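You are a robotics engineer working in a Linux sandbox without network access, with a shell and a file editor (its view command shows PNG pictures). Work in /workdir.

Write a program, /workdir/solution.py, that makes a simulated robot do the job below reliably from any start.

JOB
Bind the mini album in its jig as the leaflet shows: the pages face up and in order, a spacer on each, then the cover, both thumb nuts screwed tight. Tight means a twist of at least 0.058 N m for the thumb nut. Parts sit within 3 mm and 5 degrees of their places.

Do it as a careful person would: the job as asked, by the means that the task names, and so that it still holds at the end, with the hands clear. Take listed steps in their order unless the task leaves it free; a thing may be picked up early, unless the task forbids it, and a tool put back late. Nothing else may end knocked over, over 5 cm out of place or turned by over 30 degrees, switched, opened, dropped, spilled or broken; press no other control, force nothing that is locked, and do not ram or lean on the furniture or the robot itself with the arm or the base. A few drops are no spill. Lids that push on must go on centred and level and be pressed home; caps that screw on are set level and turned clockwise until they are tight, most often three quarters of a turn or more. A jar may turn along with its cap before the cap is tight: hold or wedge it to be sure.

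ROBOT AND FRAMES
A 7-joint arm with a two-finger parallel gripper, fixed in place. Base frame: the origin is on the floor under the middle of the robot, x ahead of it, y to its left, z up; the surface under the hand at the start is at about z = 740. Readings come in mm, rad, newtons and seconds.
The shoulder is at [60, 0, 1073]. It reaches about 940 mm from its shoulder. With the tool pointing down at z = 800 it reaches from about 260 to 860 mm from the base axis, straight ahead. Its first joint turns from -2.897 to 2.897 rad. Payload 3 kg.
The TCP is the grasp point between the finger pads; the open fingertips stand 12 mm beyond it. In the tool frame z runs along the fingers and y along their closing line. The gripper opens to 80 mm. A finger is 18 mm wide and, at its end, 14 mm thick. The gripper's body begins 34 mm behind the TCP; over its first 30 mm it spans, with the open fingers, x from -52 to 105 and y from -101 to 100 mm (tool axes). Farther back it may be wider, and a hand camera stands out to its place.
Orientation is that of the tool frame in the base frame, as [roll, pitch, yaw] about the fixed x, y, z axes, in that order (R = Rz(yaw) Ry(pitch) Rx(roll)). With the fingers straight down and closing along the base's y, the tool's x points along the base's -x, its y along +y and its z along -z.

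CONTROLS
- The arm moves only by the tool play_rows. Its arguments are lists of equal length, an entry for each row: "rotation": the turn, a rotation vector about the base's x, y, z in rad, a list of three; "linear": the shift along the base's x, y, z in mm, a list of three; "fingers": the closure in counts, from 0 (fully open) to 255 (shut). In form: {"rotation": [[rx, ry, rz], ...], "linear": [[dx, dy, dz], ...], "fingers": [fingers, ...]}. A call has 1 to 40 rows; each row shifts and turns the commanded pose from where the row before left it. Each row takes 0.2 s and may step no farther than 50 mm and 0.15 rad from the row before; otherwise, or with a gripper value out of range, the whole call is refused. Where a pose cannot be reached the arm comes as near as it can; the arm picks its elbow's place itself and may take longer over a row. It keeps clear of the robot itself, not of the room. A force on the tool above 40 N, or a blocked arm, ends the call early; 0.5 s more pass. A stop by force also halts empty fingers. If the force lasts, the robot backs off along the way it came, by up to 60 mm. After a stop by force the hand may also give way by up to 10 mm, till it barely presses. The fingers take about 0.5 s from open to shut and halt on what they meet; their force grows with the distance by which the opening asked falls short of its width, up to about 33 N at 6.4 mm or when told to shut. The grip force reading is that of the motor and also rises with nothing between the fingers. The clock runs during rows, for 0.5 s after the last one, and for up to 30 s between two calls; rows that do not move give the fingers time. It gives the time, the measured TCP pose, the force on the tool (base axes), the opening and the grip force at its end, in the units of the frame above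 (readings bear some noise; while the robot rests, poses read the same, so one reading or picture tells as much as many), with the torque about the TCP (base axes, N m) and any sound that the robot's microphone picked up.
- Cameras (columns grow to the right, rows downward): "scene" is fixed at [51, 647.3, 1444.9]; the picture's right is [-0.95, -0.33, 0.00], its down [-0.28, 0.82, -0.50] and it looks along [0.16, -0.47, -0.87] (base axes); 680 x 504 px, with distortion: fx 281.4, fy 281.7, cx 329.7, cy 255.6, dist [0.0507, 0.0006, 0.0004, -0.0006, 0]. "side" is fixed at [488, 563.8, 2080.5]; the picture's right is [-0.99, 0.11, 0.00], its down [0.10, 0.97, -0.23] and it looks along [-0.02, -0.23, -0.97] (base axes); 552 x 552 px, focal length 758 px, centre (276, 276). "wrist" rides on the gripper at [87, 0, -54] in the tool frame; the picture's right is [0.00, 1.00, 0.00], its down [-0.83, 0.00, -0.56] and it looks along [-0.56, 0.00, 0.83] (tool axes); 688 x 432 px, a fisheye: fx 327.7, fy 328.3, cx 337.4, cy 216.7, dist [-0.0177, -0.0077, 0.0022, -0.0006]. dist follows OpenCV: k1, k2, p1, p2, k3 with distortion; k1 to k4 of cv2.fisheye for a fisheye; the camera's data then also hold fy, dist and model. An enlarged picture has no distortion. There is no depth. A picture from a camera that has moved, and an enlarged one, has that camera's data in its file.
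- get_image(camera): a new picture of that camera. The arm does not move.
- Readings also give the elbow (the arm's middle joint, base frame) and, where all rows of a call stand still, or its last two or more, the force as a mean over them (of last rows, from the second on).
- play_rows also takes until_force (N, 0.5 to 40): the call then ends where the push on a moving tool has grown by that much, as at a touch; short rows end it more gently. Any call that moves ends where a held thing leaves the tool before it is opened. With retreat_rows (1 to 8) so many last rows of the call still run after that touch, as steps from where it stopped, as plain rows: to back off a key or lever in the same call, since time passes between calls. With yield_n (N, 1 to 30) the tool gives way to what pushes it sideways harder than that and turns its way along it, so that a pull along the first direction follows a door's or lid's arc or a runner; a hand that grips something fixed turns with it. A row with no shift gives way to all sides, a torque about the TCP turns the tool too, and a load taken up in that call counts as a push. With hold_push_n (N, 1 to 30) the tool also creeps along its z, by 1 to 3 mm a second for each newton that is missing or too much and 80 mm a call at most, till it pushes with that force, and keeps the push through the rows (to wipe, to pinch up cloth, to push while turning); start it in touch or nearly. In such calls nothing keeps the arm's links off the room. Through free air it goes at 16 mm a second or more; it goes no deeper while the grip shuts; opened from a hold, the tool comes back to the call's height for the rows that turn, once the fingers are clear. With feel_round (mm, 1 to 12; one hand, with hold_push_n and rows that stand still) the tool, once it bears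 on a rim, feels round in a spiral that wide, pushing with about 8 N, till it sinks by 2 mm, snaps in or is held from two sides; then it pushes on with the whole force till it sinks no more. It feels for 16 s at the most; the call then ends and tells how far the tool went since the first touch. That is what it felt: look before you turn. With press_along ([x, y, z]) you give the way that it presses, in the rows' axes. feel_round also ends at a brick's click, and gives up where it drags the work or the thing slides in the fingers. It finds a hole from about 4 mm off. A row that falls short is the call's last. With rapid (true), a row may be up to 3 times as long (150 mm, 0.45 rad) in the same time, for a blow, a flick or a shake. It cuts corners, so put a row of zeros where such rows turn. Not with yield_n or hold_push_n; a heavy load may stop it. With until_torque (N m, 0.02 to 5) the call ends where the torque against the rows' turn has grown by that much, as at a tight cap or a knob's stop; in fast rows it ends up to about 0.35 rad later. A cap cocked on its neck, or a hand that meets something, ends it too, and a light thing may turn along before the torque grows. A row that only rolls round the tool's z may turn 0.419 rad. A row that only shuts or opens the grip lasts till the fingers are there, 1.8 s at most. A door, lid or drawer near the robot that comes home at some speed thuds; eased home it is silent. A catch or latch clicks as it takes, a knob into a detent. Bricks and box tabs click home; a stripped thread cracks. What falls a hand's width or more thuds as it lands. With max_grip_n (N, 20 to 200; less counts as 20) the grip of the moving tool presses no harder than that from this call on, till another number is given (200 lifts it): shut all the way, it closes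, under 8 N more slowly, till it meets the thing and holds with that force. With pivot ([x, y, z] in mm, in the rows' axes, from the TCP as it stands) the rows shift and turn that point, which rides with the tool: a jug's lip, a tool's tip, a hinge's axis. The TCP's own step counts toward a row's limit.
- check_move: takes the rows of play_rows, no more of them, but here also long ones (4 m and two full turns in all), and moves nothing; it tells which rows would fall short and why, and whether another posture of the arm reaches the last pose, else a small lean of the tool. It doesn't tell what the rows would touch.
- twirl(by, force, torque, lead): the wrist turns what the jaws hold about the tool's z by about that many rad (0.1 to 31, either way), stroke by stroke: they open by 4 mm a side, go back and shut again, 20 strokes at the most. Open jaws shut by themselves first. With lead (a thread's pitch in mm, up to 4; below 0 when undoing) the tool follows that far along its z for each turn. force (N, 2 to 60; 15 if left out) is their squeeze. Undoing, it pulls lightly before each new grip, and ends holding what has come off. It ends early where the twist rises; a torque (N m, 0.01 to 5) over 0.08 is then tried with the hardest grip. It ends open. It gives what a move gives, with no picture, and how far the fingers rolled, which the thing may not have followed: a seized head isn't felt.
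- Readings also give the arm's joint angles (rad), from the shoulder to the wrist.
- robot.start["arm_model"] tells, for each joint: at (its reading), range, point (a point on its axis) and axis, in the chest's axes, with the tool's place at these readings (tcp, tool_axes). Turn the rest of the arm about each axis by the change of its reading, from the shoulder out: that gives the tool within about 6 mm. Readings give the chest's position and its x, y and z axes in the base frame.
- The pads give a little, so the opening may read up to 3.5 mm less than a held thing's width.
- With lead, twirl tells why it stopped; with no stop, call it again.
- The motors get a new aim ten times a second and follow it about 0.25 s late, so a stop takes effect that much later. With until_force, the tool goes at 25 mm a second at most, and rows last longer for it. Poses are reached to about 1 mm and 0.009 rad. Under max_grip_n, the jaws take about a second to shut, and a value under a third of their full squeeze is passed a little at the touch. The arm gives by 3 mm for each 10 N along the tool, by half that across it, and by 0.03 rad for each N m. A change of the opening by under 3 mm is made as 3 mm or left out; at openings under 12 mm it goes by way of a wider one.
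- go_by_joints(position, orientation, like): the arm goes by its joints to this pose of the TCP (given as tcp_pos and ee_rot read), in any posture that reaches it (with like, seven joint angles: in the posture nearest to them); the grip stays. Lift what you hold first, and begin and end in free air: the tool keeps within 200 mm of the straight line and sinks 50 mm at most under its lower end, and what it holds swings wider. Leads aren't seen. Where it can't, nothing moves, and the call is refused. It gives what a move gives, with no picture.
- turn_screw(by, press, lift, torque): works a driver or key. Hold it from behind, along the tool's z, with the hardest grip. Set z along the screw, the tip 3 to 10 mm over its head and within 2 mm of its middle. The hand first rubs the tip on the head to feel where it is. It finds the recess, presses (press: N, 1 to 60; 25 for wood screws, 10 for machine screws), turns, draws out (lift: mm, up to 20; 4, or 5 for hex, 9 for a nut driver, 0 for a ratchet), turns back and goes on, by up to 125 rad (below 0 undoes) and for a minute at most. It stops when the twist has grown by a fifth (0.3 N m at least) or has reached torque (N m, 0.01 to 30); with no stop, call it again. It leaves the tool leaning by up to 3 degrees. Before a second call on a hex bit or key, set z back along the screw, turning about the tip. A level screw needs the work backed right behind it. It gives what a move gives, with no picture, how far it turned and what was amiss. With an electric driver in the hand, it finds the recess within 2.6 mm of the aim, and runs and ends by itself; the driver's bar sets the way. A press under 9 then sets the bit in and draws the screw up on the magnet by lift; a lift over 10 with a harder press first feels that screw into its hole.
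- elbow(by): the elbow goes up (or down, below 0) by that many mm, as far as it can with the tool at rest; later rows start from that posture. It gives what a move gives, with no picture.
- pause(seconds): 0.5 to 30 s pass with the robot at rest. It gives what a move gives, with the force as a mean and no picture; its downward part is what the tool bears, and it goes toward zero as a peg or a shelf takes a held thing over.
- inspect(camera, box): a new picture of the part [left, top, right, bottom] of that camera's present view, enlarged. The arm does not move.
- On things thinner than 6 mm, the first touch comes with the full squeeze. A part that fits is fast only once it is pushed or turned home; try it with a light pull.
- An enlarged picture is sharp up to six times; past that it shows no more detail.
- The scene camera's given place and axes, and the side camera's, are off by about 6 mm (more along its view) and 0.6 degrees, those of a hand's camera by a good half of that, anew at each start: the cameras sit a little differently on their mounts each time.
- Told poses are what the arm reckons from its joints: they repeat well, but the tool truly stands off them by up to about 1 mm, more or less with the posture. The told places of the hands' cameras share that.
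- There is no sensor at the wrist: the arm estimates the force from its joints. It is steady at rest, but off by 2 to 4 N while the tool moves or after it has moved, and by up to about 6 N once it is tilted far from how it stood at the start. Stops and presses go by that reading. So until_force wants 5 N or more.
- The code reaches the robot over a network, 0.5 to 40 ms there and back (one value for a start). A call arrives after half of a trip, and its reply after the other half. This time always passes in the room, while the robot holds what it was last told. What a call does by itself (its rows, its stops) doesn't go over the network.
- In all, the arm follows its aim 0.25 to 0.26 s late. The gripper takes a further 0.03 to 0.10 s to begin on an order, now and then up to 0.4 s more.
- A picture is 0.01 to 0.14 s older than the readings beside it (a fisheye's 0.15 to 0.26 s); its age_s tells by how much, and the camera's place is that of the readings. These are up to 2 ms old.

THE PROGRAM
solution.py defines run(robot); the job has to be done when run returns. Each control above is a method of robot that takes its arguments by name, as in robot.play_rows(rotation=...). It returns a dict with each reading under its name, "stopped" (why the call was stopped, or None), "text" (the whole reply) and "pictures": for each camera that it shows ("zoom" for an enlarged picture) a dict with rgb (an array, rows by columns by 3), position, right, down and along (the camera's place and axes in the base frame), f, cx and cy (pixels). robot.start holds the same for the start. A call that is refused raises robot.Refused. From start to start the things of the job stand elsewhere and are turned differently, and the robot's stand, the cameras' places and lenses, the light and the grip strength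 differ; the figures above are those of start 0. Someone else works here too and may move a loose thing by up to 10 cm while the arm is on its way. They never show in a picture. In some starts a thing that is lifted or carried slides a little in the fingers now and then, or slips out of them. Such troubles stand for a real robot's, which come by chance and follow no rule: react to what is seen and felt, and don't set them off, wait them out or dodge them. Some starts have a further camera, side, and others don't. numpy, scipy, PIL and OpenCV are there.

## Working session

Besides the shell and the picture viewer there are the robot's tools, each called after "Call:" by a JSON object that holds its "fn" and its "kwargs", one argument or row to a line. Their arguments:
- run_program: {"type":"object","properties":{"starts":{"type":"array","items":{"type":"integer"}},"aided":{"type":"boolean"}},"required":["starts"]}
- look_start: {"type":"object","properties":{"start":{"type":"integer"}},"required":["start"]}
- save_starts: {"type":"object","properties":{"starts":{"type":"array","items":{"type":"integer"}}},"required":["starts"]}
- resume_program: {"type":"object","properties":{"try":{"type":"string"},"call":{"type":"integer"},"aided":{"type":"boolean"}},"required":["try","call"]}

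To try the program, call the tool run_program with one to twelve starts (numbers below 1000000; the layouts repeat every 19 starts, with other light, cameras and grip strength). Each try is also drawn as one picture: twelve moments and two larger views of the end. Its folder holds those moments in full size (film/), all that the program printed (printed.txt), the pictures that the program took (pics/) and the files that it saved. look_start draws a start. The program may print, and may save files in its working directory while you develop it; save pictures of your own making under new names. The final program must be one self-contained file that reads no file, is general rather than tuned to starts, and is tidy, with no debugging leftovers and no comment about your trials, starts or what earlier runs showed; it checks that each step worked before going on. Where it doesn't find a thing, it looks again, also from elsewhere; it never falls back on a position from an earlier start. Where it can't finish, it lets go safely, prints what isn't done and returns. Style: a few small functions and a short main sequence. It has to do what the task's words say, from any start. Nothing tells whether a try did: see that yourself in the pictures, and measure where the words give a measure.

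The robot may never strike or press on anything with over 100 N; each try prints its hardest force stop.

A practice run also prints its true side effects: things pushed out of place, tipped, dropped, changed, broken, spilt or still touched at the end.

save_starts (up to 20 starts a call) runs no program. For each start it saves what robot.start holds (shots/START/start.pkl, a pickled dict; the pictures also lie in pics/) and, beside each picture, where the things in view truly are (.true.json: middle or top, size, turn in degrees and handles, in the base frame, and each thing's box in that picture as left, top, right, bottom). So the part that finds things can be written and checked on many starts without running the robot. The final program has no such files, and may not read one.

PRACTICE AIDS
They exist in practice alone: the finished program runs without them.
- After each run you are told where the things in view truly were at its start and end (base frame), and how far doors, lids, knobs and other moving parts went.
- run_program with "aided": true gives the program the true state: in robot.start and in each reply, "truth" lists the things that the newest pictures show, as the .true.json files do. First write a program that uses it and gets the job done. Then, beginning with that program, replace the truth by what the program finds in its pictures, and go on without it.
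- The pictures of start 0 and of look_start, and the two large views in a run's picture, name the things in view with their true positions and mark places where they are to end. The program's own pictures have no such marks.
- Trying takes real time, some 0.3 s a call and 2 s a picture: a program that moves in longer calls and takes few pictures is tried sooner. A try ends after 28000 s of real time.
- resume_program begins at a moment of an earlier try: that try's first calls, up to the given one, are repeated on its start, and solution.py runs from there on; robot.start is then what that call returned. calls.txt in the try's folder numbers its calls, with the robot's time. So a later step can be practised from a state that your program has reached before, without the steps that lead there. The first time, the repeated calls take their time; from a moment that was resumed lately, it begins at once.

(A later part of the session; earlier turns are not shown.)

```bash
cd /workdir && ls && cat build.sh && wc -l vis.py arm.py main.py stage2.py final_candidate.py
```

```text
__pycache__
arm.py
arm_v020.py
arm_v027.py
arm_v038.py
arm_v049.py
arm_v052.py
arm_v055.py
build.sh
colstat.py
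dbg.py
dev.py
drop.py
dsum.py
e10.py
e4.py
e5.py
e6.py
e7.py
e8.py
e9.py
esc.py
exp_wiggle.py
explore1.py
explore2.py
explore3.py
final_candidate.py
lsum.py
m0.pkl
main.py
main_drop.py
main_exp.py
main_pile.py
main_r.py
main_short.py
main_stage.py
main_tw.py
main_v020.py
main_v021.py
main_v024.py
main_v025.py
main_v027.py
main_v038.py
main_v049.py
main_v052.py
main_v055.py
main_v1.py
mont.py
pics
pile.py
psum.py
reach.py
res244.py
runs
s244.pkl
short.py
shots
sol_046.py
solution.py
st.py
stage.py
stage2.py
start0
summ.py
t1.py
t10.py
t11.py
t12.py
t13.py
t14.py
t15.py
t16.py
t17.py
t18.py
t19.py
t2.py
t20.py
t21.py
t22.py
t23.py
t24.py
t25.py
t26.py
t27.py
t28.py
t29.py
t3.py
t30.py
t31.py
t32.py
t33.py
t34.py
t35.py
t36.py
t37.py
t38.py
t39.py
t4.py
t40.py
t41.py
t42.py
t43.py
t44.py
t45.py
t46.py
t47.py
t48.py
t49.py
t5.py
t50.py
t51.py
t52.py
t53.py
t54.py
t55.py
t56.py
t57.py
t58.py
t59.py
t6.py
t7.py
t8.py
t9.py
tl.py
v
vis.py
vis_old.py
vis_v020.py
vis_v027.py
vis_v038.py
vis_v049.py
vis_v052.py
vis_v055.py
#!/bin/sh
cd /workdir
if [ "$1" = final ]; then cat vis.py arm.py main.py | grep -v '#D$' > solution.py; else cat vis.py dev.py arm.py ${1:-main.py} > solution.py; fi
python -m py_compile solution.py
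   475 vis.py
   162 arm.py
   495 main.py
    43 stage2.py
  1090 final_candidate.py
  2265 total
```

```bash
cd /workdir && cat main.py
```

```text
# ---- The job ----

ORDER = [HEART, SPACER, STAR, SPACER, LEAF, SPACER, BUTTERFLY, SPACER, FLOWER, SPACER, COVER]
VIEWPOINTS = [(0, 0.5), (120, 0.15), (-120, 0.15), (0, -0.2), (-120, 0.5), (120, 0.5)]
PIN = block((-4, 4), (-4, 4), (PIN_TOP, PIN_TOP), 4)
JIG = np.vstack([block((-95, 95), (-46, 46), (0, 0), 5), PIN + (0, 34, 0), PIN - (75, 0, 0), PIN + (75, 0, 0)])
SIDE_WALL = block((348, 348), (-300, 400), (-20, 260), 10)
TIGHT, TIGHT_ENOUGH = 0.11, 0.075
# Below their threads the posts are wider; a part that circles on its way down finds its way over that step.
HELIX = [pose((1.5 * np.cos(k * np.pi / 4), 1.5 * np.sin(k * np.pi / 4), 4 - k / 6)) for k in range(25)]


@dataclass
class Bench:
    """The album back's pose, points on the leaflet, the height of the stack, and whether a nut may lie tipped."""
    album: np.ndarray
    leaflet: np.ndarray
    height: float = 0
    nut_fell: bool = False

    def spot(self):
        """A free place on the cover."""
        return self.album @ pose((0, -8, self.height))

    def seat(self, part, bottom=None, x=0):
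        """The part's pose on the posts, with its underside on the stack or `bottom` above the album back."""
        y = POST_Y if part in (SPACER, NUT) else 0
        return self.album @ pose((x, y, part.thickness + (self.height if bottom is None else bottom)))

    def stack(self):
        """The top of the stack, with room for a page's raised ornament."""
        top, ornament = block((-70, 70), (-29, 29), (0, 0), 7), block((-15, 15), (-24, 8), (4, 4), 6)
        return carry(lifted(self.album, self.height), np.vstack([top, ornament]))

    def posts(self):
        post = block((-7, 7), (POST_Y - 7, POST_Y + 7), (self.height, POST_TOP + 4), 7)
        return carry(self.album, np.vstack([post - (POST_X, 0, 0), post + (POST_X, 0, 0)]))

    def obstacles(self):
        return np.vstack([self.leaflet, self.stack(), self.posts(), carry(self.album, np.vstack([JIG, SIDE_WALL]))])

    def find_posts(self, view):
        """The album back has play in its jig, so its pose is renewed where a view shows the posts well."""
        frame, share = fit(POSTS, view, self.album, SHIFTED, NARROW)
        note("  posts", (carry(inverse(self.album) @ frame, (0, 21, 41)) - (0, 21, 41)).round(2), round(share, 2))  #D
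        if share > 0.75:
            self.album = frame

    def blocks(self, part, tool):
        return gaps(lifted(tool, 5), opening_for(part), self.obstacles()).min() < 3

    def hooks(self, part, frame):
        """Whether the part leans with one of its holes caught on a post."""
        offsets = hole_places(part, frame)[:, None] - hole_places(part, self.seat(part))
        return frame[2, 1] > 0.2 and np.linalg.norm(offsets[..., :2], axis=2).min() < 5

    def resting(self, part, guess, eye):
        """Moves the guess along the line of sight onto the stack or the jig, if that line meets one of them."""
        sight = eye - guess[:3, 3]
        for size, height in (((70, 29), self.height), ((95, 46), 0)):
            raised = pose(sight / sight[2] * (BACK_TOP + height + part.thickness - guess[2, 3])) @ guess
            if (abs(carry(inverse(self.album), raised[:3, 3])[:2]) < size).all():
                return raised
        return guess


def overview(album, x, lean):
    """A tool pose high above the bench; with a lean of 0.5 the camera looks straight down."""
    return hand_over(album @ QUARTER_TURN, (-40, -x, 290)) @ pose(turn=(0, lean, 0))


def facing_away(frame):
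    return frame if frame[:3, 1] @ frame[:3, 3] > 0 else frame @ HALF_TURN


def first_views(arm):
    """The pictures of the start, then new ones with the hand raised and turned."""
    yield from map(View, arm.robot.start["pictures"].values())
    for turn in (0, -1.3, 2.6):
        arm.move(lifted(arm.aim, 30) @ pose(turn=turn * UP))
        yield arm.look()
        yield View(arm.robot.get_image(camera="scene")["pictures"]["scene"])


def find_album(arm):
    """The album back's pose, with y toward the posts."""
    for view in first_views(arm):
        score, guess = search(BACK, view, np.array([250, 0, BACK_TOP]), 700, 4)[0]
        note("album guess", round(score, 2), show(guess))  #D
        if score > 0.6:
            arm.move(overview(facing_away(guess), *VIEWPOINTS[0]))
            view = arm.look()
            score, guess = search(BACK, view, guess[:3, 3], 100)[0]
            frame, share = fit(BACK, view, guess)
            note("album", round(score, 2), round(share, 2), show(frame))  #D
            if score > 0.7 and share > 0.7:
                arm.white = view.white
                return facing_away(level([*frame[:2, 3], BACK_TOP], yaw_of(frame)))
    raise Unfinished("the jig with the album back was not found")


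def survey(arm):
    """Finds the album, calibrates the wrist camera on it and measures what the hand must keep clear of."""
    album, views, pair = find_album(arm), [], []
    for x in (-40, 40):
        arm.move(overview(album, x, -0.2))
        pair.append(arm.look())
    for yaw, roll, pitch, height in ((1.57, 0, 0, 111), (3.1, 0, 0, 75), (1.57, 0, 0.5, 91), (0, 0.4, 0.4, 91),
                                     (0, -0.4, 0.4, 91), (0, 0, 0, 56)):
        arm.move(hand_over(album @ pose(turn=yaw * UP), (0, 0, height)) @ pose(turn=(roll, pitch, 0)))
        views.append(arm.look(ZOOM))
    arm.mount, album = calibrate(views, album)
    album, share = fit(POSTS, views[-1], album, SHIFTED, NARROW)
    note("mount", show(arm.mount), "album", show(album), round(share, 2))  #D
    if share < 0.4:
        raise Unfinished("the posts of the album back were not found")
    for view in pair:
        view.mount = arm.mount
    return Bench(album, leaflet_points(pair, album))


def opening_for(part):
    return part.width + (4 if part is SPACER else 10)


def holds(part, frame):
    """The ways to take the part with its near end in view, plainest first: its pose, and the tool's in its frame."""
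    if part is NUT:
        return [(frame @ pose(turn=yaw * UP), hand_over(pose(6.5 * UP)) @ pose((x, 0, 0), (0, lean, 0)))
                for x, lean in ((0, 0), (-4, -0.12), (4, 0.12), (0, -0.25), (0, 0.25), (0, -0.4), (0, 0.4))
                for yaw in np.radians(np.arange(0, 360, 15))]
    return [(frame, hand_over(turn, (x, 0, FINGERTIP - 3.5)))
            for x in (0, -14, -21, -28) for turn in (np.eye(4), HALF_TURN)]


def drawback(bench, part, frame, hold, others, failed):
    """What speaks against a hold: little room, a lean or an offset, the wrist's limit, an earlier failure."""
    tool = frame @ hold
    crowding = np.exp(-gaps(tool, opening_for(part), np.vstack([bench.obstacles(), others])) / 6).sum()
    awkward = 2.5 * tilt_of(hold) + (hold[0, 3] / 22) ** 2 + 0.2 * (hold[1, 1] < 0) + 0.02 * abs(wrist_twist(tool) + 1)
    tried = sum(np.linalg.norm((tool - old)[:3, 3]) < 10 and abs(tool - old)[:3, :3].max() < 0.3 for old in failed)
    strained = 5 * (abs(wrist_twist(tool)) > 2.7) + 20 * (not in_reach(tool))
    return crowding + awkward + strained + 3 * (tried + bench.blocks(part, tool))


def best_hold(bench, part, frame, others=np.zeros((0, 3)), failed=()):
    """The hold with the least drawback: that drawback, the part's pose, and the tool's in its frame."""
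    return min(((drawback(bench, part, *way, others, failed), *way) for way in holds(part, frame)), key=itemgetter(0))


def sightings(view, bench, part, fallen):
    """The poses of loose parts of this kind that the view shows, rated by how well each is seen or how high it lies."""
    centre = np.array([*carry(bench.album, (0, -20, 0))[:2], (TABLE if part is NUT else REST_TOP) + part.thickness])
    lookalikes = np.vstack([bench.leaflet, bench.posts()]) if part is NUT else bench.leaflet
    lookalikes = view.project(lookalikes[lookalikes[:, 2] > centre[2]])
    for score, guess in search(part, view, centre, 440, count=8 if part in (SPACER, NUT) else 2):
        if score < 0.35 or (np.linalg.norm(view.project(guess[:3, 3]) - lookalikes, axis=1) < 7).any():
            continue
        guess = bench.resting(part, aligned(guess, bench.album) if part is SPACER else guess, view.frame[:3, 3])
        frame, share = fit(part, view, guess, STANDING if part is NUT else LYING)
        if fallen and part is not NUT:
            frame, share = fit_aslant(part, view, guess, (frame, share))
        note("  seen", round(score, 2), round(share, 2), part is not SPACER or has_holes(view, frame), show(inverse(bench.album) @ frame))  #D
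        if share > 0.4 and frame[2, 3] > TABLE - 6 and (part is not SPACER or has_holes(view, frame)):
            yield frame, share
        elif part is NUT and score > 0.55:
            yield guess, 0
    if part is SPACER:
        for frame in by_holes(view, centre, 440):
            note("  pair", show(inverse(bench.album) @ frame))  #D
            yield aligned(frame, bench.album), 0.6 + 0.4 * np.clip(frame[2, 3] - centre[2] - 2.5, 0, 2)


def let_go(arm, part):
    arm.open(opening_for(part))
    arm.move(backed(arm.aim, 50), step=12)
    arm.open()


def grasp(arm, bench, part, frame, hold):
    """Looks at the part from close by and takes it; gives its pose in the tool frame, or None."""
    if not arm.travel(frame @ hold @ pose((8, 0, -62)), bench.album):
        return None
    frame = fit_close(part, arm.look(ZOOM), frame)
    if frame is None:
        return None
    grip = frame @ hold
    arm.open(opening_for(part))
    arm.move(backed(grip, 30), grip, step=3, until_force=8)
    note("at grip", (arm.tool - grip)[:3, 3].round(1), arm.reading["force"])  #D
    force, leeway = 200 if part in (SPACER, NUT) else 20, 8 if part is NUT else 3.5
    if np.linalg.norm((arm.tool - grip)[:3, 3]) < 2.7 and abs(arm.shut(force) - part.width) < leeway:
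        return inverse(arm.tool) @ frame
    note("GRASP FAILED", arm.reading["width"])  #D
    let_go(arm, part)
    return None


def nudge(arm, bench, part, frame, overhang, by):
    """Presses the shut fingertips on an edge of the part and draws them outward, `by` mm along its y."""
    side = np.copysign(1, by)
    edge = level(carry(frame, (0, side * part.width / 2, 0)), yaw_of(frame))
    touch = hand_over(edge, (0, side * overhang, FINGERTIP))
    if arm.travel(lifted(touch, 50), bench.album):
        arm.open(0)
        arm.move(lifted(touch, 18), lifted(touch, -12), step=1.5, until_force=6)
        note("touch", (arm.tool - touch)[:3, 3].round(1), arm.reading["force"])  #D
        arm.move(lifted(arm.aim, -2.5), step=1.5, rest=1)
        arm.move(pose(by * edge[:3, 1]) @ arm.aim, step=3, rest=1, until_force=20)
        note("slid", round(by, 1), arm.reading["force"])  #D
        arm.move(lifted(arm.aim, 60), step=12)
        arm.open()


def way_out(part, frame, points):
    """How far along its y a part is best drawn: downhill, or toward the middle of the room between the points."""
    if abs(frame[2, 1]) > 0.1:
        return -np.copysign(25, frame[2, 1])
    x, y, z = carry(inverse(frame), points).T
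    beside = y[(abs(x) < 12) & (z > -part.thickness)]
    low, high = beside[beside < 0].max(initial=-100), beside[beside >= 0].min(initial=100)
    least = 4 if high - low > part.width + 28 else 25
    return np.copysign(np.clip(abs(low + high) / 2, least, 25), low + high)


def priority(bench, part, place, lost, failed):
    """A part near where one was `lost` comes first. Spacers are taken from the jig's end of their row, so that
    none is carried over the others, and after a failure from the far end, where there is room to draw them."""
    found_again = 0 if lost is None else max(0, 10 - np.linalg.norm((place - lost)[:2, 3]) / 15)
    outward = min(6, np.linalg.norm((place - bench.album)[:2, 3]) / 40)
    return found_again + (part is SPACER) * (outward if failed else 6 - outward)


def fetch(arm, bench, part, lost):
    """Takes a loose part of this kind, drawing it free first if need be; gives its pose in the tool frame."""
    failed = []
    for count, viewpoint in enumerate(2 * VIEWPOINTS):
        arm.travel(overview(bench.album, *viewpoint), bench.album)
        arm.untangle()
        view, options = arm.look(), []
        for place, rating in sightings(view, bench, part, fallen=lost is not None or count > 1):
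            cost, frame, hold = best_hold(bench, part, place, clutter(view, part, place), failed)
            options.append((cost - 4 * rating - priority(bench, part, place, lost, failed), frame, hold))
        cost, frame, hold = min(options, key=itemgetter(0), default=(np.inf, None, None))
        if cost > 12:
            continue
        note("hold", round(cost, 2), show(inverse(bench.album) @ frame), "lean", round(tilt_of(hold), 2), hold[0, 3], hold[1, 1], gaps(frame @ hold, opening_for(part), bench.obstacles()).round(1))  #D
        tries = sum((abs(carry(inverse(frame), tool[:3, 3])[:2]) < (40, 12)).all() for tool in failed)
        by_jig = part is SPACER and frame[2, 3] < BACK_TOP + 2 and bench.blocks(part, frame @ hold)
        if bench.hooks(part, frame) and tries % 3 == 0:
            nudge(arm, bench, part, frame, 10, 0)
        elif by_jig or tries % 3 == 2:
            around = bench.obstacles() if by_jig else clutter(view, part, frame)
            nudge(arm, bench, part, frame, -4, way_out(part, frame, around))
        elif (held := grasp(arm, bench, part, frame, hold)) is not None:
            return held
        failed.append(frame @ hold)
    raise Unfinished(f"no {part.name} could be found and taken")


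def in_hand(arm, part, held, on_posts=False):
    """The part's pose in the tool frame. A sideways slide needs clear evidence, and the posts allow none."""
    if arm.reading["width"] < part.width - 4:
        raise Slipped
    view, slack = arm.look(ZOOM), STANDING if part is NUT else LOOSE
    near, near_share = fit(part, view, arm.tool @ held, slack, NARROW)
    far, far_share = fit(part, view, arm.tool @ held, slack, WIDE)
    evidence = 0.1 if np.linalg.norm((far - near)[:2, 3]) < 1.5 else 1 if on_posts else 0.2
    arm.seen = (far, far_share) if far_share > near_share + evidence else (near, near_share)  #D
    if far_share > near_share + 0.1: note("FAR" if far_share > near_share + evidence else "FAR-refused", round(near_share, 2), round(far_share, 2), show(inverse(near) @ far))  #D
    return inverse(arm.tool) @ (far if far_share > near_share + evidence else near)


def put_down(arm, bench, part, place, held):
    arm.travel(lifted(place, 10) @ inverse(held), bench.album)
    arm.move(lifted(place, -1) @ inverse(held), step=1.5, until_force=6)
    let_go(arm, part)


def spiral(count):
    """Sideways offsets that spread out evenly from nothing."""
    return pose(0.45 * np.sqrt(count) * np.array([np.cos(2.4 * count), np.sin(2.4 * count), 0]))


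def thread_on(arm, bench, part, held):
    """Lowers the part over the posts in stages, going back one where it catches; puts it back if that fails."""
    origin = arm.tool @ held
    levels = [POST_TOP + 3, POST_TOP - 3.5, THREAD_FOOT + 2, max(THREAD_FOOT - 3.5, bench.height - 1)]
    gap = hole_places(part, origin) - hole_places(part, bench.seat(part, POST_TOP))
    stage, misses = 2 if abs(gap[:, :2]).max() < 3 and gap[:, 2].max() < -2 else 0, [0] * len(levels)
    if stage == 0:
        arm.travel(lifted(bench.seat(part, levels[0]), 3) @ inverse(held), bench.album)
    while stage < len(levels) and sum(misses) < 14:
        target = bench.seat(part, levels[stage]) @ spiral(misses[1] if stage < 2 else 0)
        if stage == 3:
            arm.play([target @ offset @ inverse(held) for offset in HELIX])
        arm.move(target @ inverse(held), step=3)
        held = in_hand(arm, part, held, on_posts=stage > 1)
        error = hole_places(part, arm.tool @ held) - hole_places(part, target)
        note("  level", levels[stage], "err", (error @ bench.album[:3, :3]).round(2).tolist(), "q", round(arm.seen[1], 2), "off", (hole_places(part, inverse(bench.album) @ arm.tool @ held)[:, :2] - [(-45, 21), (45, 21)]).round(2).tolist(), "F", arm.reading["force"][2], "held", held[:3, 3].round(1), arm.reading["width"])  #D
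        if error[:, 2].max() < 1.9 if stage else abs(error).max() < 1.3:
            stage += 1
        else:
            misses[stage] += 1
            stage = max(stage - 1, 0)
    if stage == 0:
        put_down(arm, bench, part, origin, held)
    elif stage == len(levels):
        floor = max(PIN_TOP + 2, bench.height + 4 * (part is SPACER))
        bottom = max(bench.height, floor + 1 + FINGERTIP - held[2, 3] - part.thickness)
        arm.move(bench.seat(part, min(bottom, levels[-1])) @ inverse(held), step=3, until_force=8)


def look_on_posts(arm, bench, part, x=0):
    """The part's pose on the posts, or None if it is not there, and whether it is down on the stack."""
    arm.travel(hand_over(bench.album @ QUARTER_TURN, (0, -x, 111)), bench.album)
    arm.open()
    view = arm.look(ZOOM)
    if part is not NUT:
        bench.find_posts(view)
    seat = bench.seat(part, x=x)
    model, slack = TOPS.get(part.name, (part, STACKED))
    fits = [fit(model, view, lifted(seat, rise), slack) for rise in np.arange(0, POST_TOP - bench.height, 5)]
    frame, share = max(fits, key=lambda result: result[1])
    note("PLACED", part.name, show(inverse(seat) @ frame), [round(q, 2) for f, q in fits], arm.reading["clock"])  #D
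    if part is not NUT: note("  spine", round(spine_likeness(view, part, frame), 2))  #D
    if share < 0.45 or part is not NUT and spine_likeness(view, part, frame) < 0.5:
        return None, False
    return frame, -3.5 < frame[2, 3] - seat[2, 3] < 2.5 and tilt_of(frame) < 0.08


@contextmanager
def carrying(part):
    """Ends the attempt, but not the job, if the part slips out of the fingers."""
    try:
        yield
    except Slipped:
        print(f"The {part.name} slipped out of the fingers; looking for it.")


def add_layer(arm, bench, part):
    """Threads the part on. Where it stays hanging on the posts, it is tipped level or taken again there."""
    hanging = lost = None
    TAG[0] = f"{part.name} {bench.height}"  #D
    for _ in range(6):
        with carrying(part):
            if hanging is None:
                thread_on(arm, bench, part, fetch(arm, bench, part, lost))
            elif hanging[2, 1] > 0.2:
                nudge(arm, bench, part, hanging, 10, 0)
            elif (held := grasp(arm, bench, part, *best_hold(bench, part, hanging)[1:])) is not None:
                thread_on(arm, bench, part, held)
        lost = arm.tool
        arm.open(part.width + 6)
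        hanging, seated = look_on_posts(arm, bench, part)
        if seated:
            bench.height += part.thickness
            return
    raise Unfinished(f"the {part.name} is not down on the posts")


def shift_nut(arm, bench, take, leave):
    """Takes the nut on the cover with the tool at one pose and lets go of it at the other."""
    arm.travel(backed(take, 30), bench.album)
    arm.open(2 * NUT.width)
    if arm.move(take, step=3, until_force=8):
        arm.shut(200)
        arm.move(lifted(take, 10), lifted(leave, 10), leave, step=3)
    let_go(arm, NUT)


def set_upright(arm, bench):
    """Rolls the nut on the cover a quarter turn at a time until it stands; gives its pose, or None if it is gone."""
    spot = bench.spot()
    for _ in range(7):
        views = []
        for turn in (QUARTER_TURN, np.eye(4)):
            arm.travel(hand_over(spot @ turn, (0, 0, 70)), bench.album)
            views.append(arm.look(ZOOM))
        foot, quarters = lie_of_nut(views, spot)
        note("LIE", quarters, foot is not None and show(inverse(spot) @ foot))  #D
        if not quarters:
            return None if foot is None else lifted(foot, NUT.thickness)
        turn = np.eye(4) if foot[:3, 0] @ spot[:3, 1] > 0 else HALF_TURN
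        shift_nut(arm, bench, *(hand_over(place @ turn, (0, 0, 17)) for place in (foot, spot)))
        shift_nut(arm, bench, *(hand_over(spot, (6 * way, 0, 17)) @ pose(turn=(0, 0.7 * way, 0)) for way in (1, -1)))
    raise Unfinished("a thumb nut could not be set upright")


def bring_nut(arm, bench, tip, lost):
    """Brings a nut over the post's tip. One that is askew in the fingers, or may have tipped over in a fall,
    is set upright on the cover and taken again."""
    standing = None
    for _ in range(5):
        held = None if standing is None else grasp(arm, bench, NUT, *holds(NUT, standing)[0])
        upright = held is not None or not bench.nut_fell
        held = fetch(arm, bench, NUT, lost) if held is None else held
        if upright and tilt_of(held) < 0.1 and arm.reading["width"] > NUT.width - 4:
            arm.travel(lifted(tip, 6) @ inverse(held), bench.album)
            seen = in_hand(arm, NUT, held)
            note("nut in hand", (seen - held)[:3, 3].round(2), round(arm.seen[1], 2))  #D
            if np.linalg.norm((seen - held)[:3, 3]) < 2:
                return held
            held = seen
        put_down(arm, bench, NUT, lifted(bench.spot(), NUT.thickness), held)
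        standing = set_upright(arm, bench)
        bench.nut_fell |= standing is None
    raise Unfinished("a thumb nut could not be taken straight")


def set_on_tip(arm, bench, tip, held):
    """Lowers the nut at one spot after another until it sinks over the post's tip; else leaves it on the cover."""
    for count in range(20):
        grip = lifted(tip @ spiral(count), -3.5) @ inverse(held)
        arm.move(lifted(grip, 6), step=3, rest=1)
        arm.move(grip, step=1.5)
        note("on tip", ((arm.tool - grip)[:3, 3] @ tip[:3, :3]).round(1), arm.reading["force"], spiral(count)[:2, 3].round(1))  #D
        if (arm.tool - grip)[2, 3] < 1.5:
            return True
    put_down(arm, bench, NUT, lifted(bench.spot(), NUT.thickness), held)
    return False


def screw_down(arm):
    """Turns the nut until two tries in a row end at the torque; gives how far it turned, or None if they never do."""
    arm.shut(200)
    stops = turned = 0
    for torque in 5 * [TIGHT] + 2 * [TIGHT_ENOUGH]:
        stops = stops + 1 if arm.twirl(2 if stops else 20, torque) else 0
        turned += arm.reading["fingers rolled"]
        if stops == 2:
            return turned
    return None


def add_nut(arm, bench, x, standing=None):
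    """Screws a nut down on the post at x, fetching one unless it is `standing` there; gives how far it turned."""
    TAG[0] = f"nut {x}"  #D
    tip, turned, lost = bench.seat(NUT, POST_TOP, x), None, None
    for _ in range(8):
        with carrying(NUT):
            if standing is not None:
                grip = standing @ holds(NUT, standing)[0][1]
                arm.travel(lifted(grip, 20), bench.album)
                arm.open(opening_for(NUT))
                arm.move(grip, step=3)
            if standing is not None or set_on_tip(arm, bench, tip, bring_nut(arm, bench, tip, lost)):
                turned = screw_down(arm)
        lost = arm.tool
        arm.open(opening_for(NUT))
        standing, seated = look_on_posts(arm, bench, NUT, x)
        if seated and turned is not None:
            return turned
        bench.nut_fell |= standing is None
    raise Unfinished("a thumb nut is not screwed down tight")


def even_up(arm, bench):
    """Tightening one nut eases the other, so they are tightened in turn until one no longer moves.
    The fingers can roll a little on a nut that stands still, which the later rounds allow for."""
    for count, x in enumerate(4 * (-POST_X, POST_X)):
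        if add_nut(arm, bench, x, bench.seat(NUT, x=x)) < (0.15 if count < 3 else 0.6):
            return
    raise Unfinished("the thumb nuts do not stay tight")


def stand_clear(arm):
    """Lowers what the fingers still hold until it touches, lets go and raises the hand."""
    with suppress(Slipped, arm.robot.Refused):
        if arm.fingers == 255:
            arm.move(lifted(arm.aim, TABLE + FINGERTIP - arm.aim[2, 3]), step=3, until_force=6)
    with suppress(Slipped, arm.robot.Refused):
        arm.open(arm.reading["width"] + 8)
        arm.move(lifted(arm.aim, 60), step=12)


def run(robot):
    arm, left = Arm(robot), [part.name for part in (*ORDER, NUT, NUT)] + ["last tightening of both nuts"]
    try:
        bench = survey(arm)
        for part in ORDER:
            add_layer(arm, bench, part)
            left.pop(0)
        for x in (-POST_X, POST_X):
            add_nut(arm, bench, x)
            left.pop(0)
        even_up(arm, bench)
        note("DONE", arm.reading["clock"])  #D
    except (Unfinished, robot.Refused) as trouble:
        stand_clear(arm)
        print(f"Stopped: {trouble}. Not done:", ", ".join(left))
    finally:  #D
        dump()  #D
```

```bash
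cd /workdir && cat arm.py; cat stage2.py
```

```text
# ---- Moving ----

SHOULDER = (60, 0, 1073)
CROSSING = 835
FINGERTIP = 12
ZOOM = [184, 70, 494, 420]


class Unfinished(Exception):
    """The job cannot be taken further."""


class Slipped(Unfinished):
    def __str__(self):
        return "a part slipped out of the fingers"


def hand_over(frame, offset=(0, 0, 0)):
    """The tool pose with the fingers pointing at the face of `frame` and closing along its y."""
    return frame @ pose(offset, (0, np.pi, 0))


def backed(tool, by):
    return tool @ pose(-by * UP)


def at_crossing(tool):
    return lifted(tool, max(0, CROSSING - tool[2, 3]))


def wrap(angle):
    return (angle + np.pi) % (2 * np.pi) - np.pi


def wrist_twist(tool):
    """About how far the last joint stands from the middle of its range at this tool pose."""
    return wrap(yaw_of(tool) + np.pi - np.arctan2(tool[1, 3], tool[0, 3] - SHOULDER[0]) - np.pi / 4)


def in_reach(tool):
    """The wrist lies 207 mm behind the TCP and 88 mm to any side; the stretched arm brings it 719 mm out."""
    x, y, z = carry(inverse(backed(tool, 207)), SHOULDER)
    return np.hypot(np.hypot(x, y) - 88, z) < 714


def gaps(tool, opening, obstacles):
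    """How far the fingers, the hand, its bracket, its camera and the wrist each stay from the points."""
    x, y, z = carry(inverse(tool), obstacles).T
    boxes = [(-9, 9, opening / 2, opening / 2 + 14, FINGERTIP), (-21, 21, -102, 102, -37), (-52, 0, -16, 16, -48),
             (0, 110, -25, 25, -51), (-45, 45, -45, 45, -120)]
    return np.array([np.max([back - x, x - front, inner - abs(y), abs(y) - outer, z - end], 0).min()
                     for back, front, inner, outer, end in boxes])


def path(start, end, step, twist):
    """Poses along a straight line, turning the short way unless the wrist's `twist` leaves no room for it."""
    shift = end[:3, 3] - start[:3, 3]
    spin = wrap(yaw_of(end) - yaw_of(start))
    twist += spin + wrap(wrist_twist(end) - wrist_twist(start) - spin)
    spin += wrap(twist) - twist
    lean = Rotation.from_matrix((pose(turn=spin * UP) @ start)[:3, :3].T @ end[:3, :3]).as_rotvec()
    count = int(np.ceil(max(np.linalg.norm(shift) / step, (abs(spin) + np.linalg.norm(lean)) / 0.14) - 0.01))
    poses = []
    for part in np.linspace(0, 1, count + 1)[1:]:
        poses.append(pose(turn=part * spin * UP) @ start @ pose(turn=part * lean))
        poses[-1][:3, 3] = start[:3, 3] + part * shift
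    return poses


class Arm:
    """Keeps track of the commanded pose, the fingers and the wrist camera's corrections."""

    def __init__(self, robot):
        self.robot, self.reading = robot, robot.start
        self.aim, self.fingers, self.mount, self.white = self.tool, 0, np.eye(4), None

    @property
    def tool(self):
        return pose(self.reading["tcp_pos"], Rotation.from_euler("xyz", self.reading["ee_rot"]).as_rotvec())

    def play(self, poses, **options):
        """One row for each pose; False if the call ended early. What is rounded off a row goes into the next."""
        for first in range(0, len(poses), 40):
            shifts, turns = [], []
            for target in poses[first:first + 40]:
                shifts.append(np.round(target[:3, 3] - self.aim[:3, 3], 1))
                turns.append(np.round(Rotation.from_matrix(target[:3, :3] @ self.aim[:3, :3].T).as_rotvec(), 3))
                position = self.aim[:3, 3] + shifts[-1]
                self.aim = pose(turn=turns[-1]) @ self.aim
                self.aim[:3, 3] = position
            self.reading = self.robot.play_rows(rotation=np.array(turns).tolist(), linear=np.array(shifts).tolist(),
                                                fingers=[self.fingers] * len(turns), **options)
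            JOINTS.append((len(LOG) - 1, self.reading["clock"], *self.reading["tcp_pos"], *self.reading["joint angles"], *self.reading["elbow"], *(self.tool - self.aim)[:3, 3]))  #D
            if self.reading["stopped"] or "out of reach" in self.reading["text"]:
                note("STOP", (self.reading["stopped"] or self.reading["text"].split("out of reach")[1])[:90], self.reading["tcp_pos"], self.reading["force"], self.reading["width"], self.reading["clock"])  #D
                self.aim = self.tool
                if "left the tool" in self.reading["text"]:
                    raise Slipped
                return False
        return True

    def move(self, *targets, step=35, rest=3, **options):
        """Goes through the targets. Coming to rest in free air, it draws its record of the aim toward the reading."""
        poses, twist = [], -self.reading["joint angles"][6] - np.pi / 4
        for start, end in zip((self.aim, *targets), targets):
            poses += path(start, end, step, twist)
        arrived = self.play(poses + [targets[-1]] * rest, **options)
        error = inverse(self.aim) @ self.tool
        if rest and np.linalg.norm(error[:3, 3]) < 1.2:
            self.aim = self.aim @ pose(0.3 * error[:3, 3], 0.3 * Rotation.from_matrix(error[:3, :3]).as_rotvec())
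        return arrived

    def rise(self, album):
        """Up to the crossing height; where the arm's reach ends on the way, slantwise toward the album."""
        top = at_crossing(self.aim)
        if self.move(top, step=12, rest=0):
            return True
        way = np.array([*(album - top)[:2, 3], 0])
        return not self.reading["stopped"] and self.move(pose(way / 4) @ top, step=12, rest=0)

    def travel(self, target, album):
        """Up over the posts, across in front of the leaflet, and down."""
        if not self.rise(album):
            return False
        ends = self.aim, at_crossing(target)
        fronts = [pose(min(0, 30 - (inverse(album) @ end)[1, 3]) * album[:3, 1]) @ end for end in ends]
        return self.move(*fronts, ends[1], target)

    def untangle(self):
        """Near its own body the arm swings its elbow aside; high in the air, this brings back its plain posture."""
        joints, (x, y, z), angles = (self.reading[name] for name in ("joint angles", "tcp_pos", "ee_rot"))
        if abs(joints[2]) > 1 and z > 1000:
            like = [np.arctan2(y, x - SHOULDER[0]), 0, 0, joints[3], 0, joints[5], -wrist_twist(self.tool) - np.pi / 4]
            with suppress(self.robot.Refused):
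                self.reading = self.robot.go_by_joints(position=[x, y, z], orientation=angles, like=like)
            note("UNTANGLE", joints, self.reading["joint angles"], self.reading["stopped"], (self.tool - self.aim)[:3, 3].round(1))  #D
            self.aim = self.tool

    def open(self, width=80):
        self.fingers = int(round(255 * (1 - min(width, 80) / 80)))
        self.play([self.aim] * 2)

    def shut(self, force=20):
        self.fingers = 255
        self.play([self.aim] * 2, max_grip_n=force)
        return self.reading["width"]

    def twirl(self, by, torque):
        """Screws what stands between the jaws; True if the twist rose to the torque."""
        self.reading = self.robot.twirl(by=by, lead=PITCH, torque=torque)
        self.aim, self.fingers = self.tool, int(255 * (1 - self.reading["width"] / 80))
        note("twirl", torque, self.reading["stopped"], self.reading.get("fingers rolled"), self.reading["tcp_pos"], self.reading["force"], self.reading["width"], self.reading["joint angles"][6], "CRACK" * ("crack" in self.reading["text"]))  #D
        if "hold nothing" in self.reading["text"]:
            raise Slipped
        return "rose to the torque" in self.reading["text"]

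    def look(self, box=None):
        reply = self.robot.inspect(camera="wrist", box=box) if box else self.robot.get_image(camera="wrist")
        LOG.append(dict(cam=reply["pictures"]["zoom" if box else "wrist"], tool=self.tool, aim=self.aim.copy(), mount=self.mount, white=self.white, tag=TAG[0]))  #D
        return View(reply["pictures"]["zoom" if box else "wrist"], self.mount, self.white)


# practice only: lets go of each flat part on its way to the posts, to rehearse the recovery
import random
RNG, STAGED = random.Random(), set()
_thread_on = thread_on

def thread_on(arm, bench, part, held):
    if TAG[0] in STAGED:
        return _thread_on(arm, bench, part, held)
    STAGED.add(TAG[0])
    goal = lifted(bench.seat(part, POST_TOP + 3), 3) @ inverse(held)
    start, end = at_crossing(arm.aim), at_crossing(goal)
    way = (start - end)[:3, 3]; way /= np.linalg.norm(way)
    if RNG.random() < 0.5:
        far = RNG.uniform(-4, 6)
        spot = pose(far * way + (RNG.uniform(-1.5, 1.5), RNG.uniform(-1.5, 1.5), RNG.uniform(0, end[2, 3] - goal[2, 3]))) @ goal @ pose(turn=RNG.uniform(-0.03, 0.03) * UP)
    else:
        far = RNG.uniform(6, 110)
        poses = path(start, end, 2, wrist_twist(start))
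        spot = min(poses, key=lambda p: abs(np.linalg.norm((p - end)[:3, 3]) - far))
    arm.travel(spot, bench.album)
    arm.open(part.width + 6)
    note("STAGED", part.name, bench.height, round(far))
    raise Slipped

def run(robot):
    RNG.seed(int(sum(robot.start["pictures"]["wrist"]["position"]) * 1000) + SEED)
    arm = Arm(robot)
    try:
        bench = survey(arm)
        for part in ORDER:
            add_layer(arm, bench, part)
        print("all layers on")
    except (Unfinished, robot.Refused) as trouble:
        stand_clear(arm)
        print("Stopped:", trouble)
    finally:
        dump()

_print = print
def print(*a):
    if "slipped out" not in a[0]: _print(*a)
```

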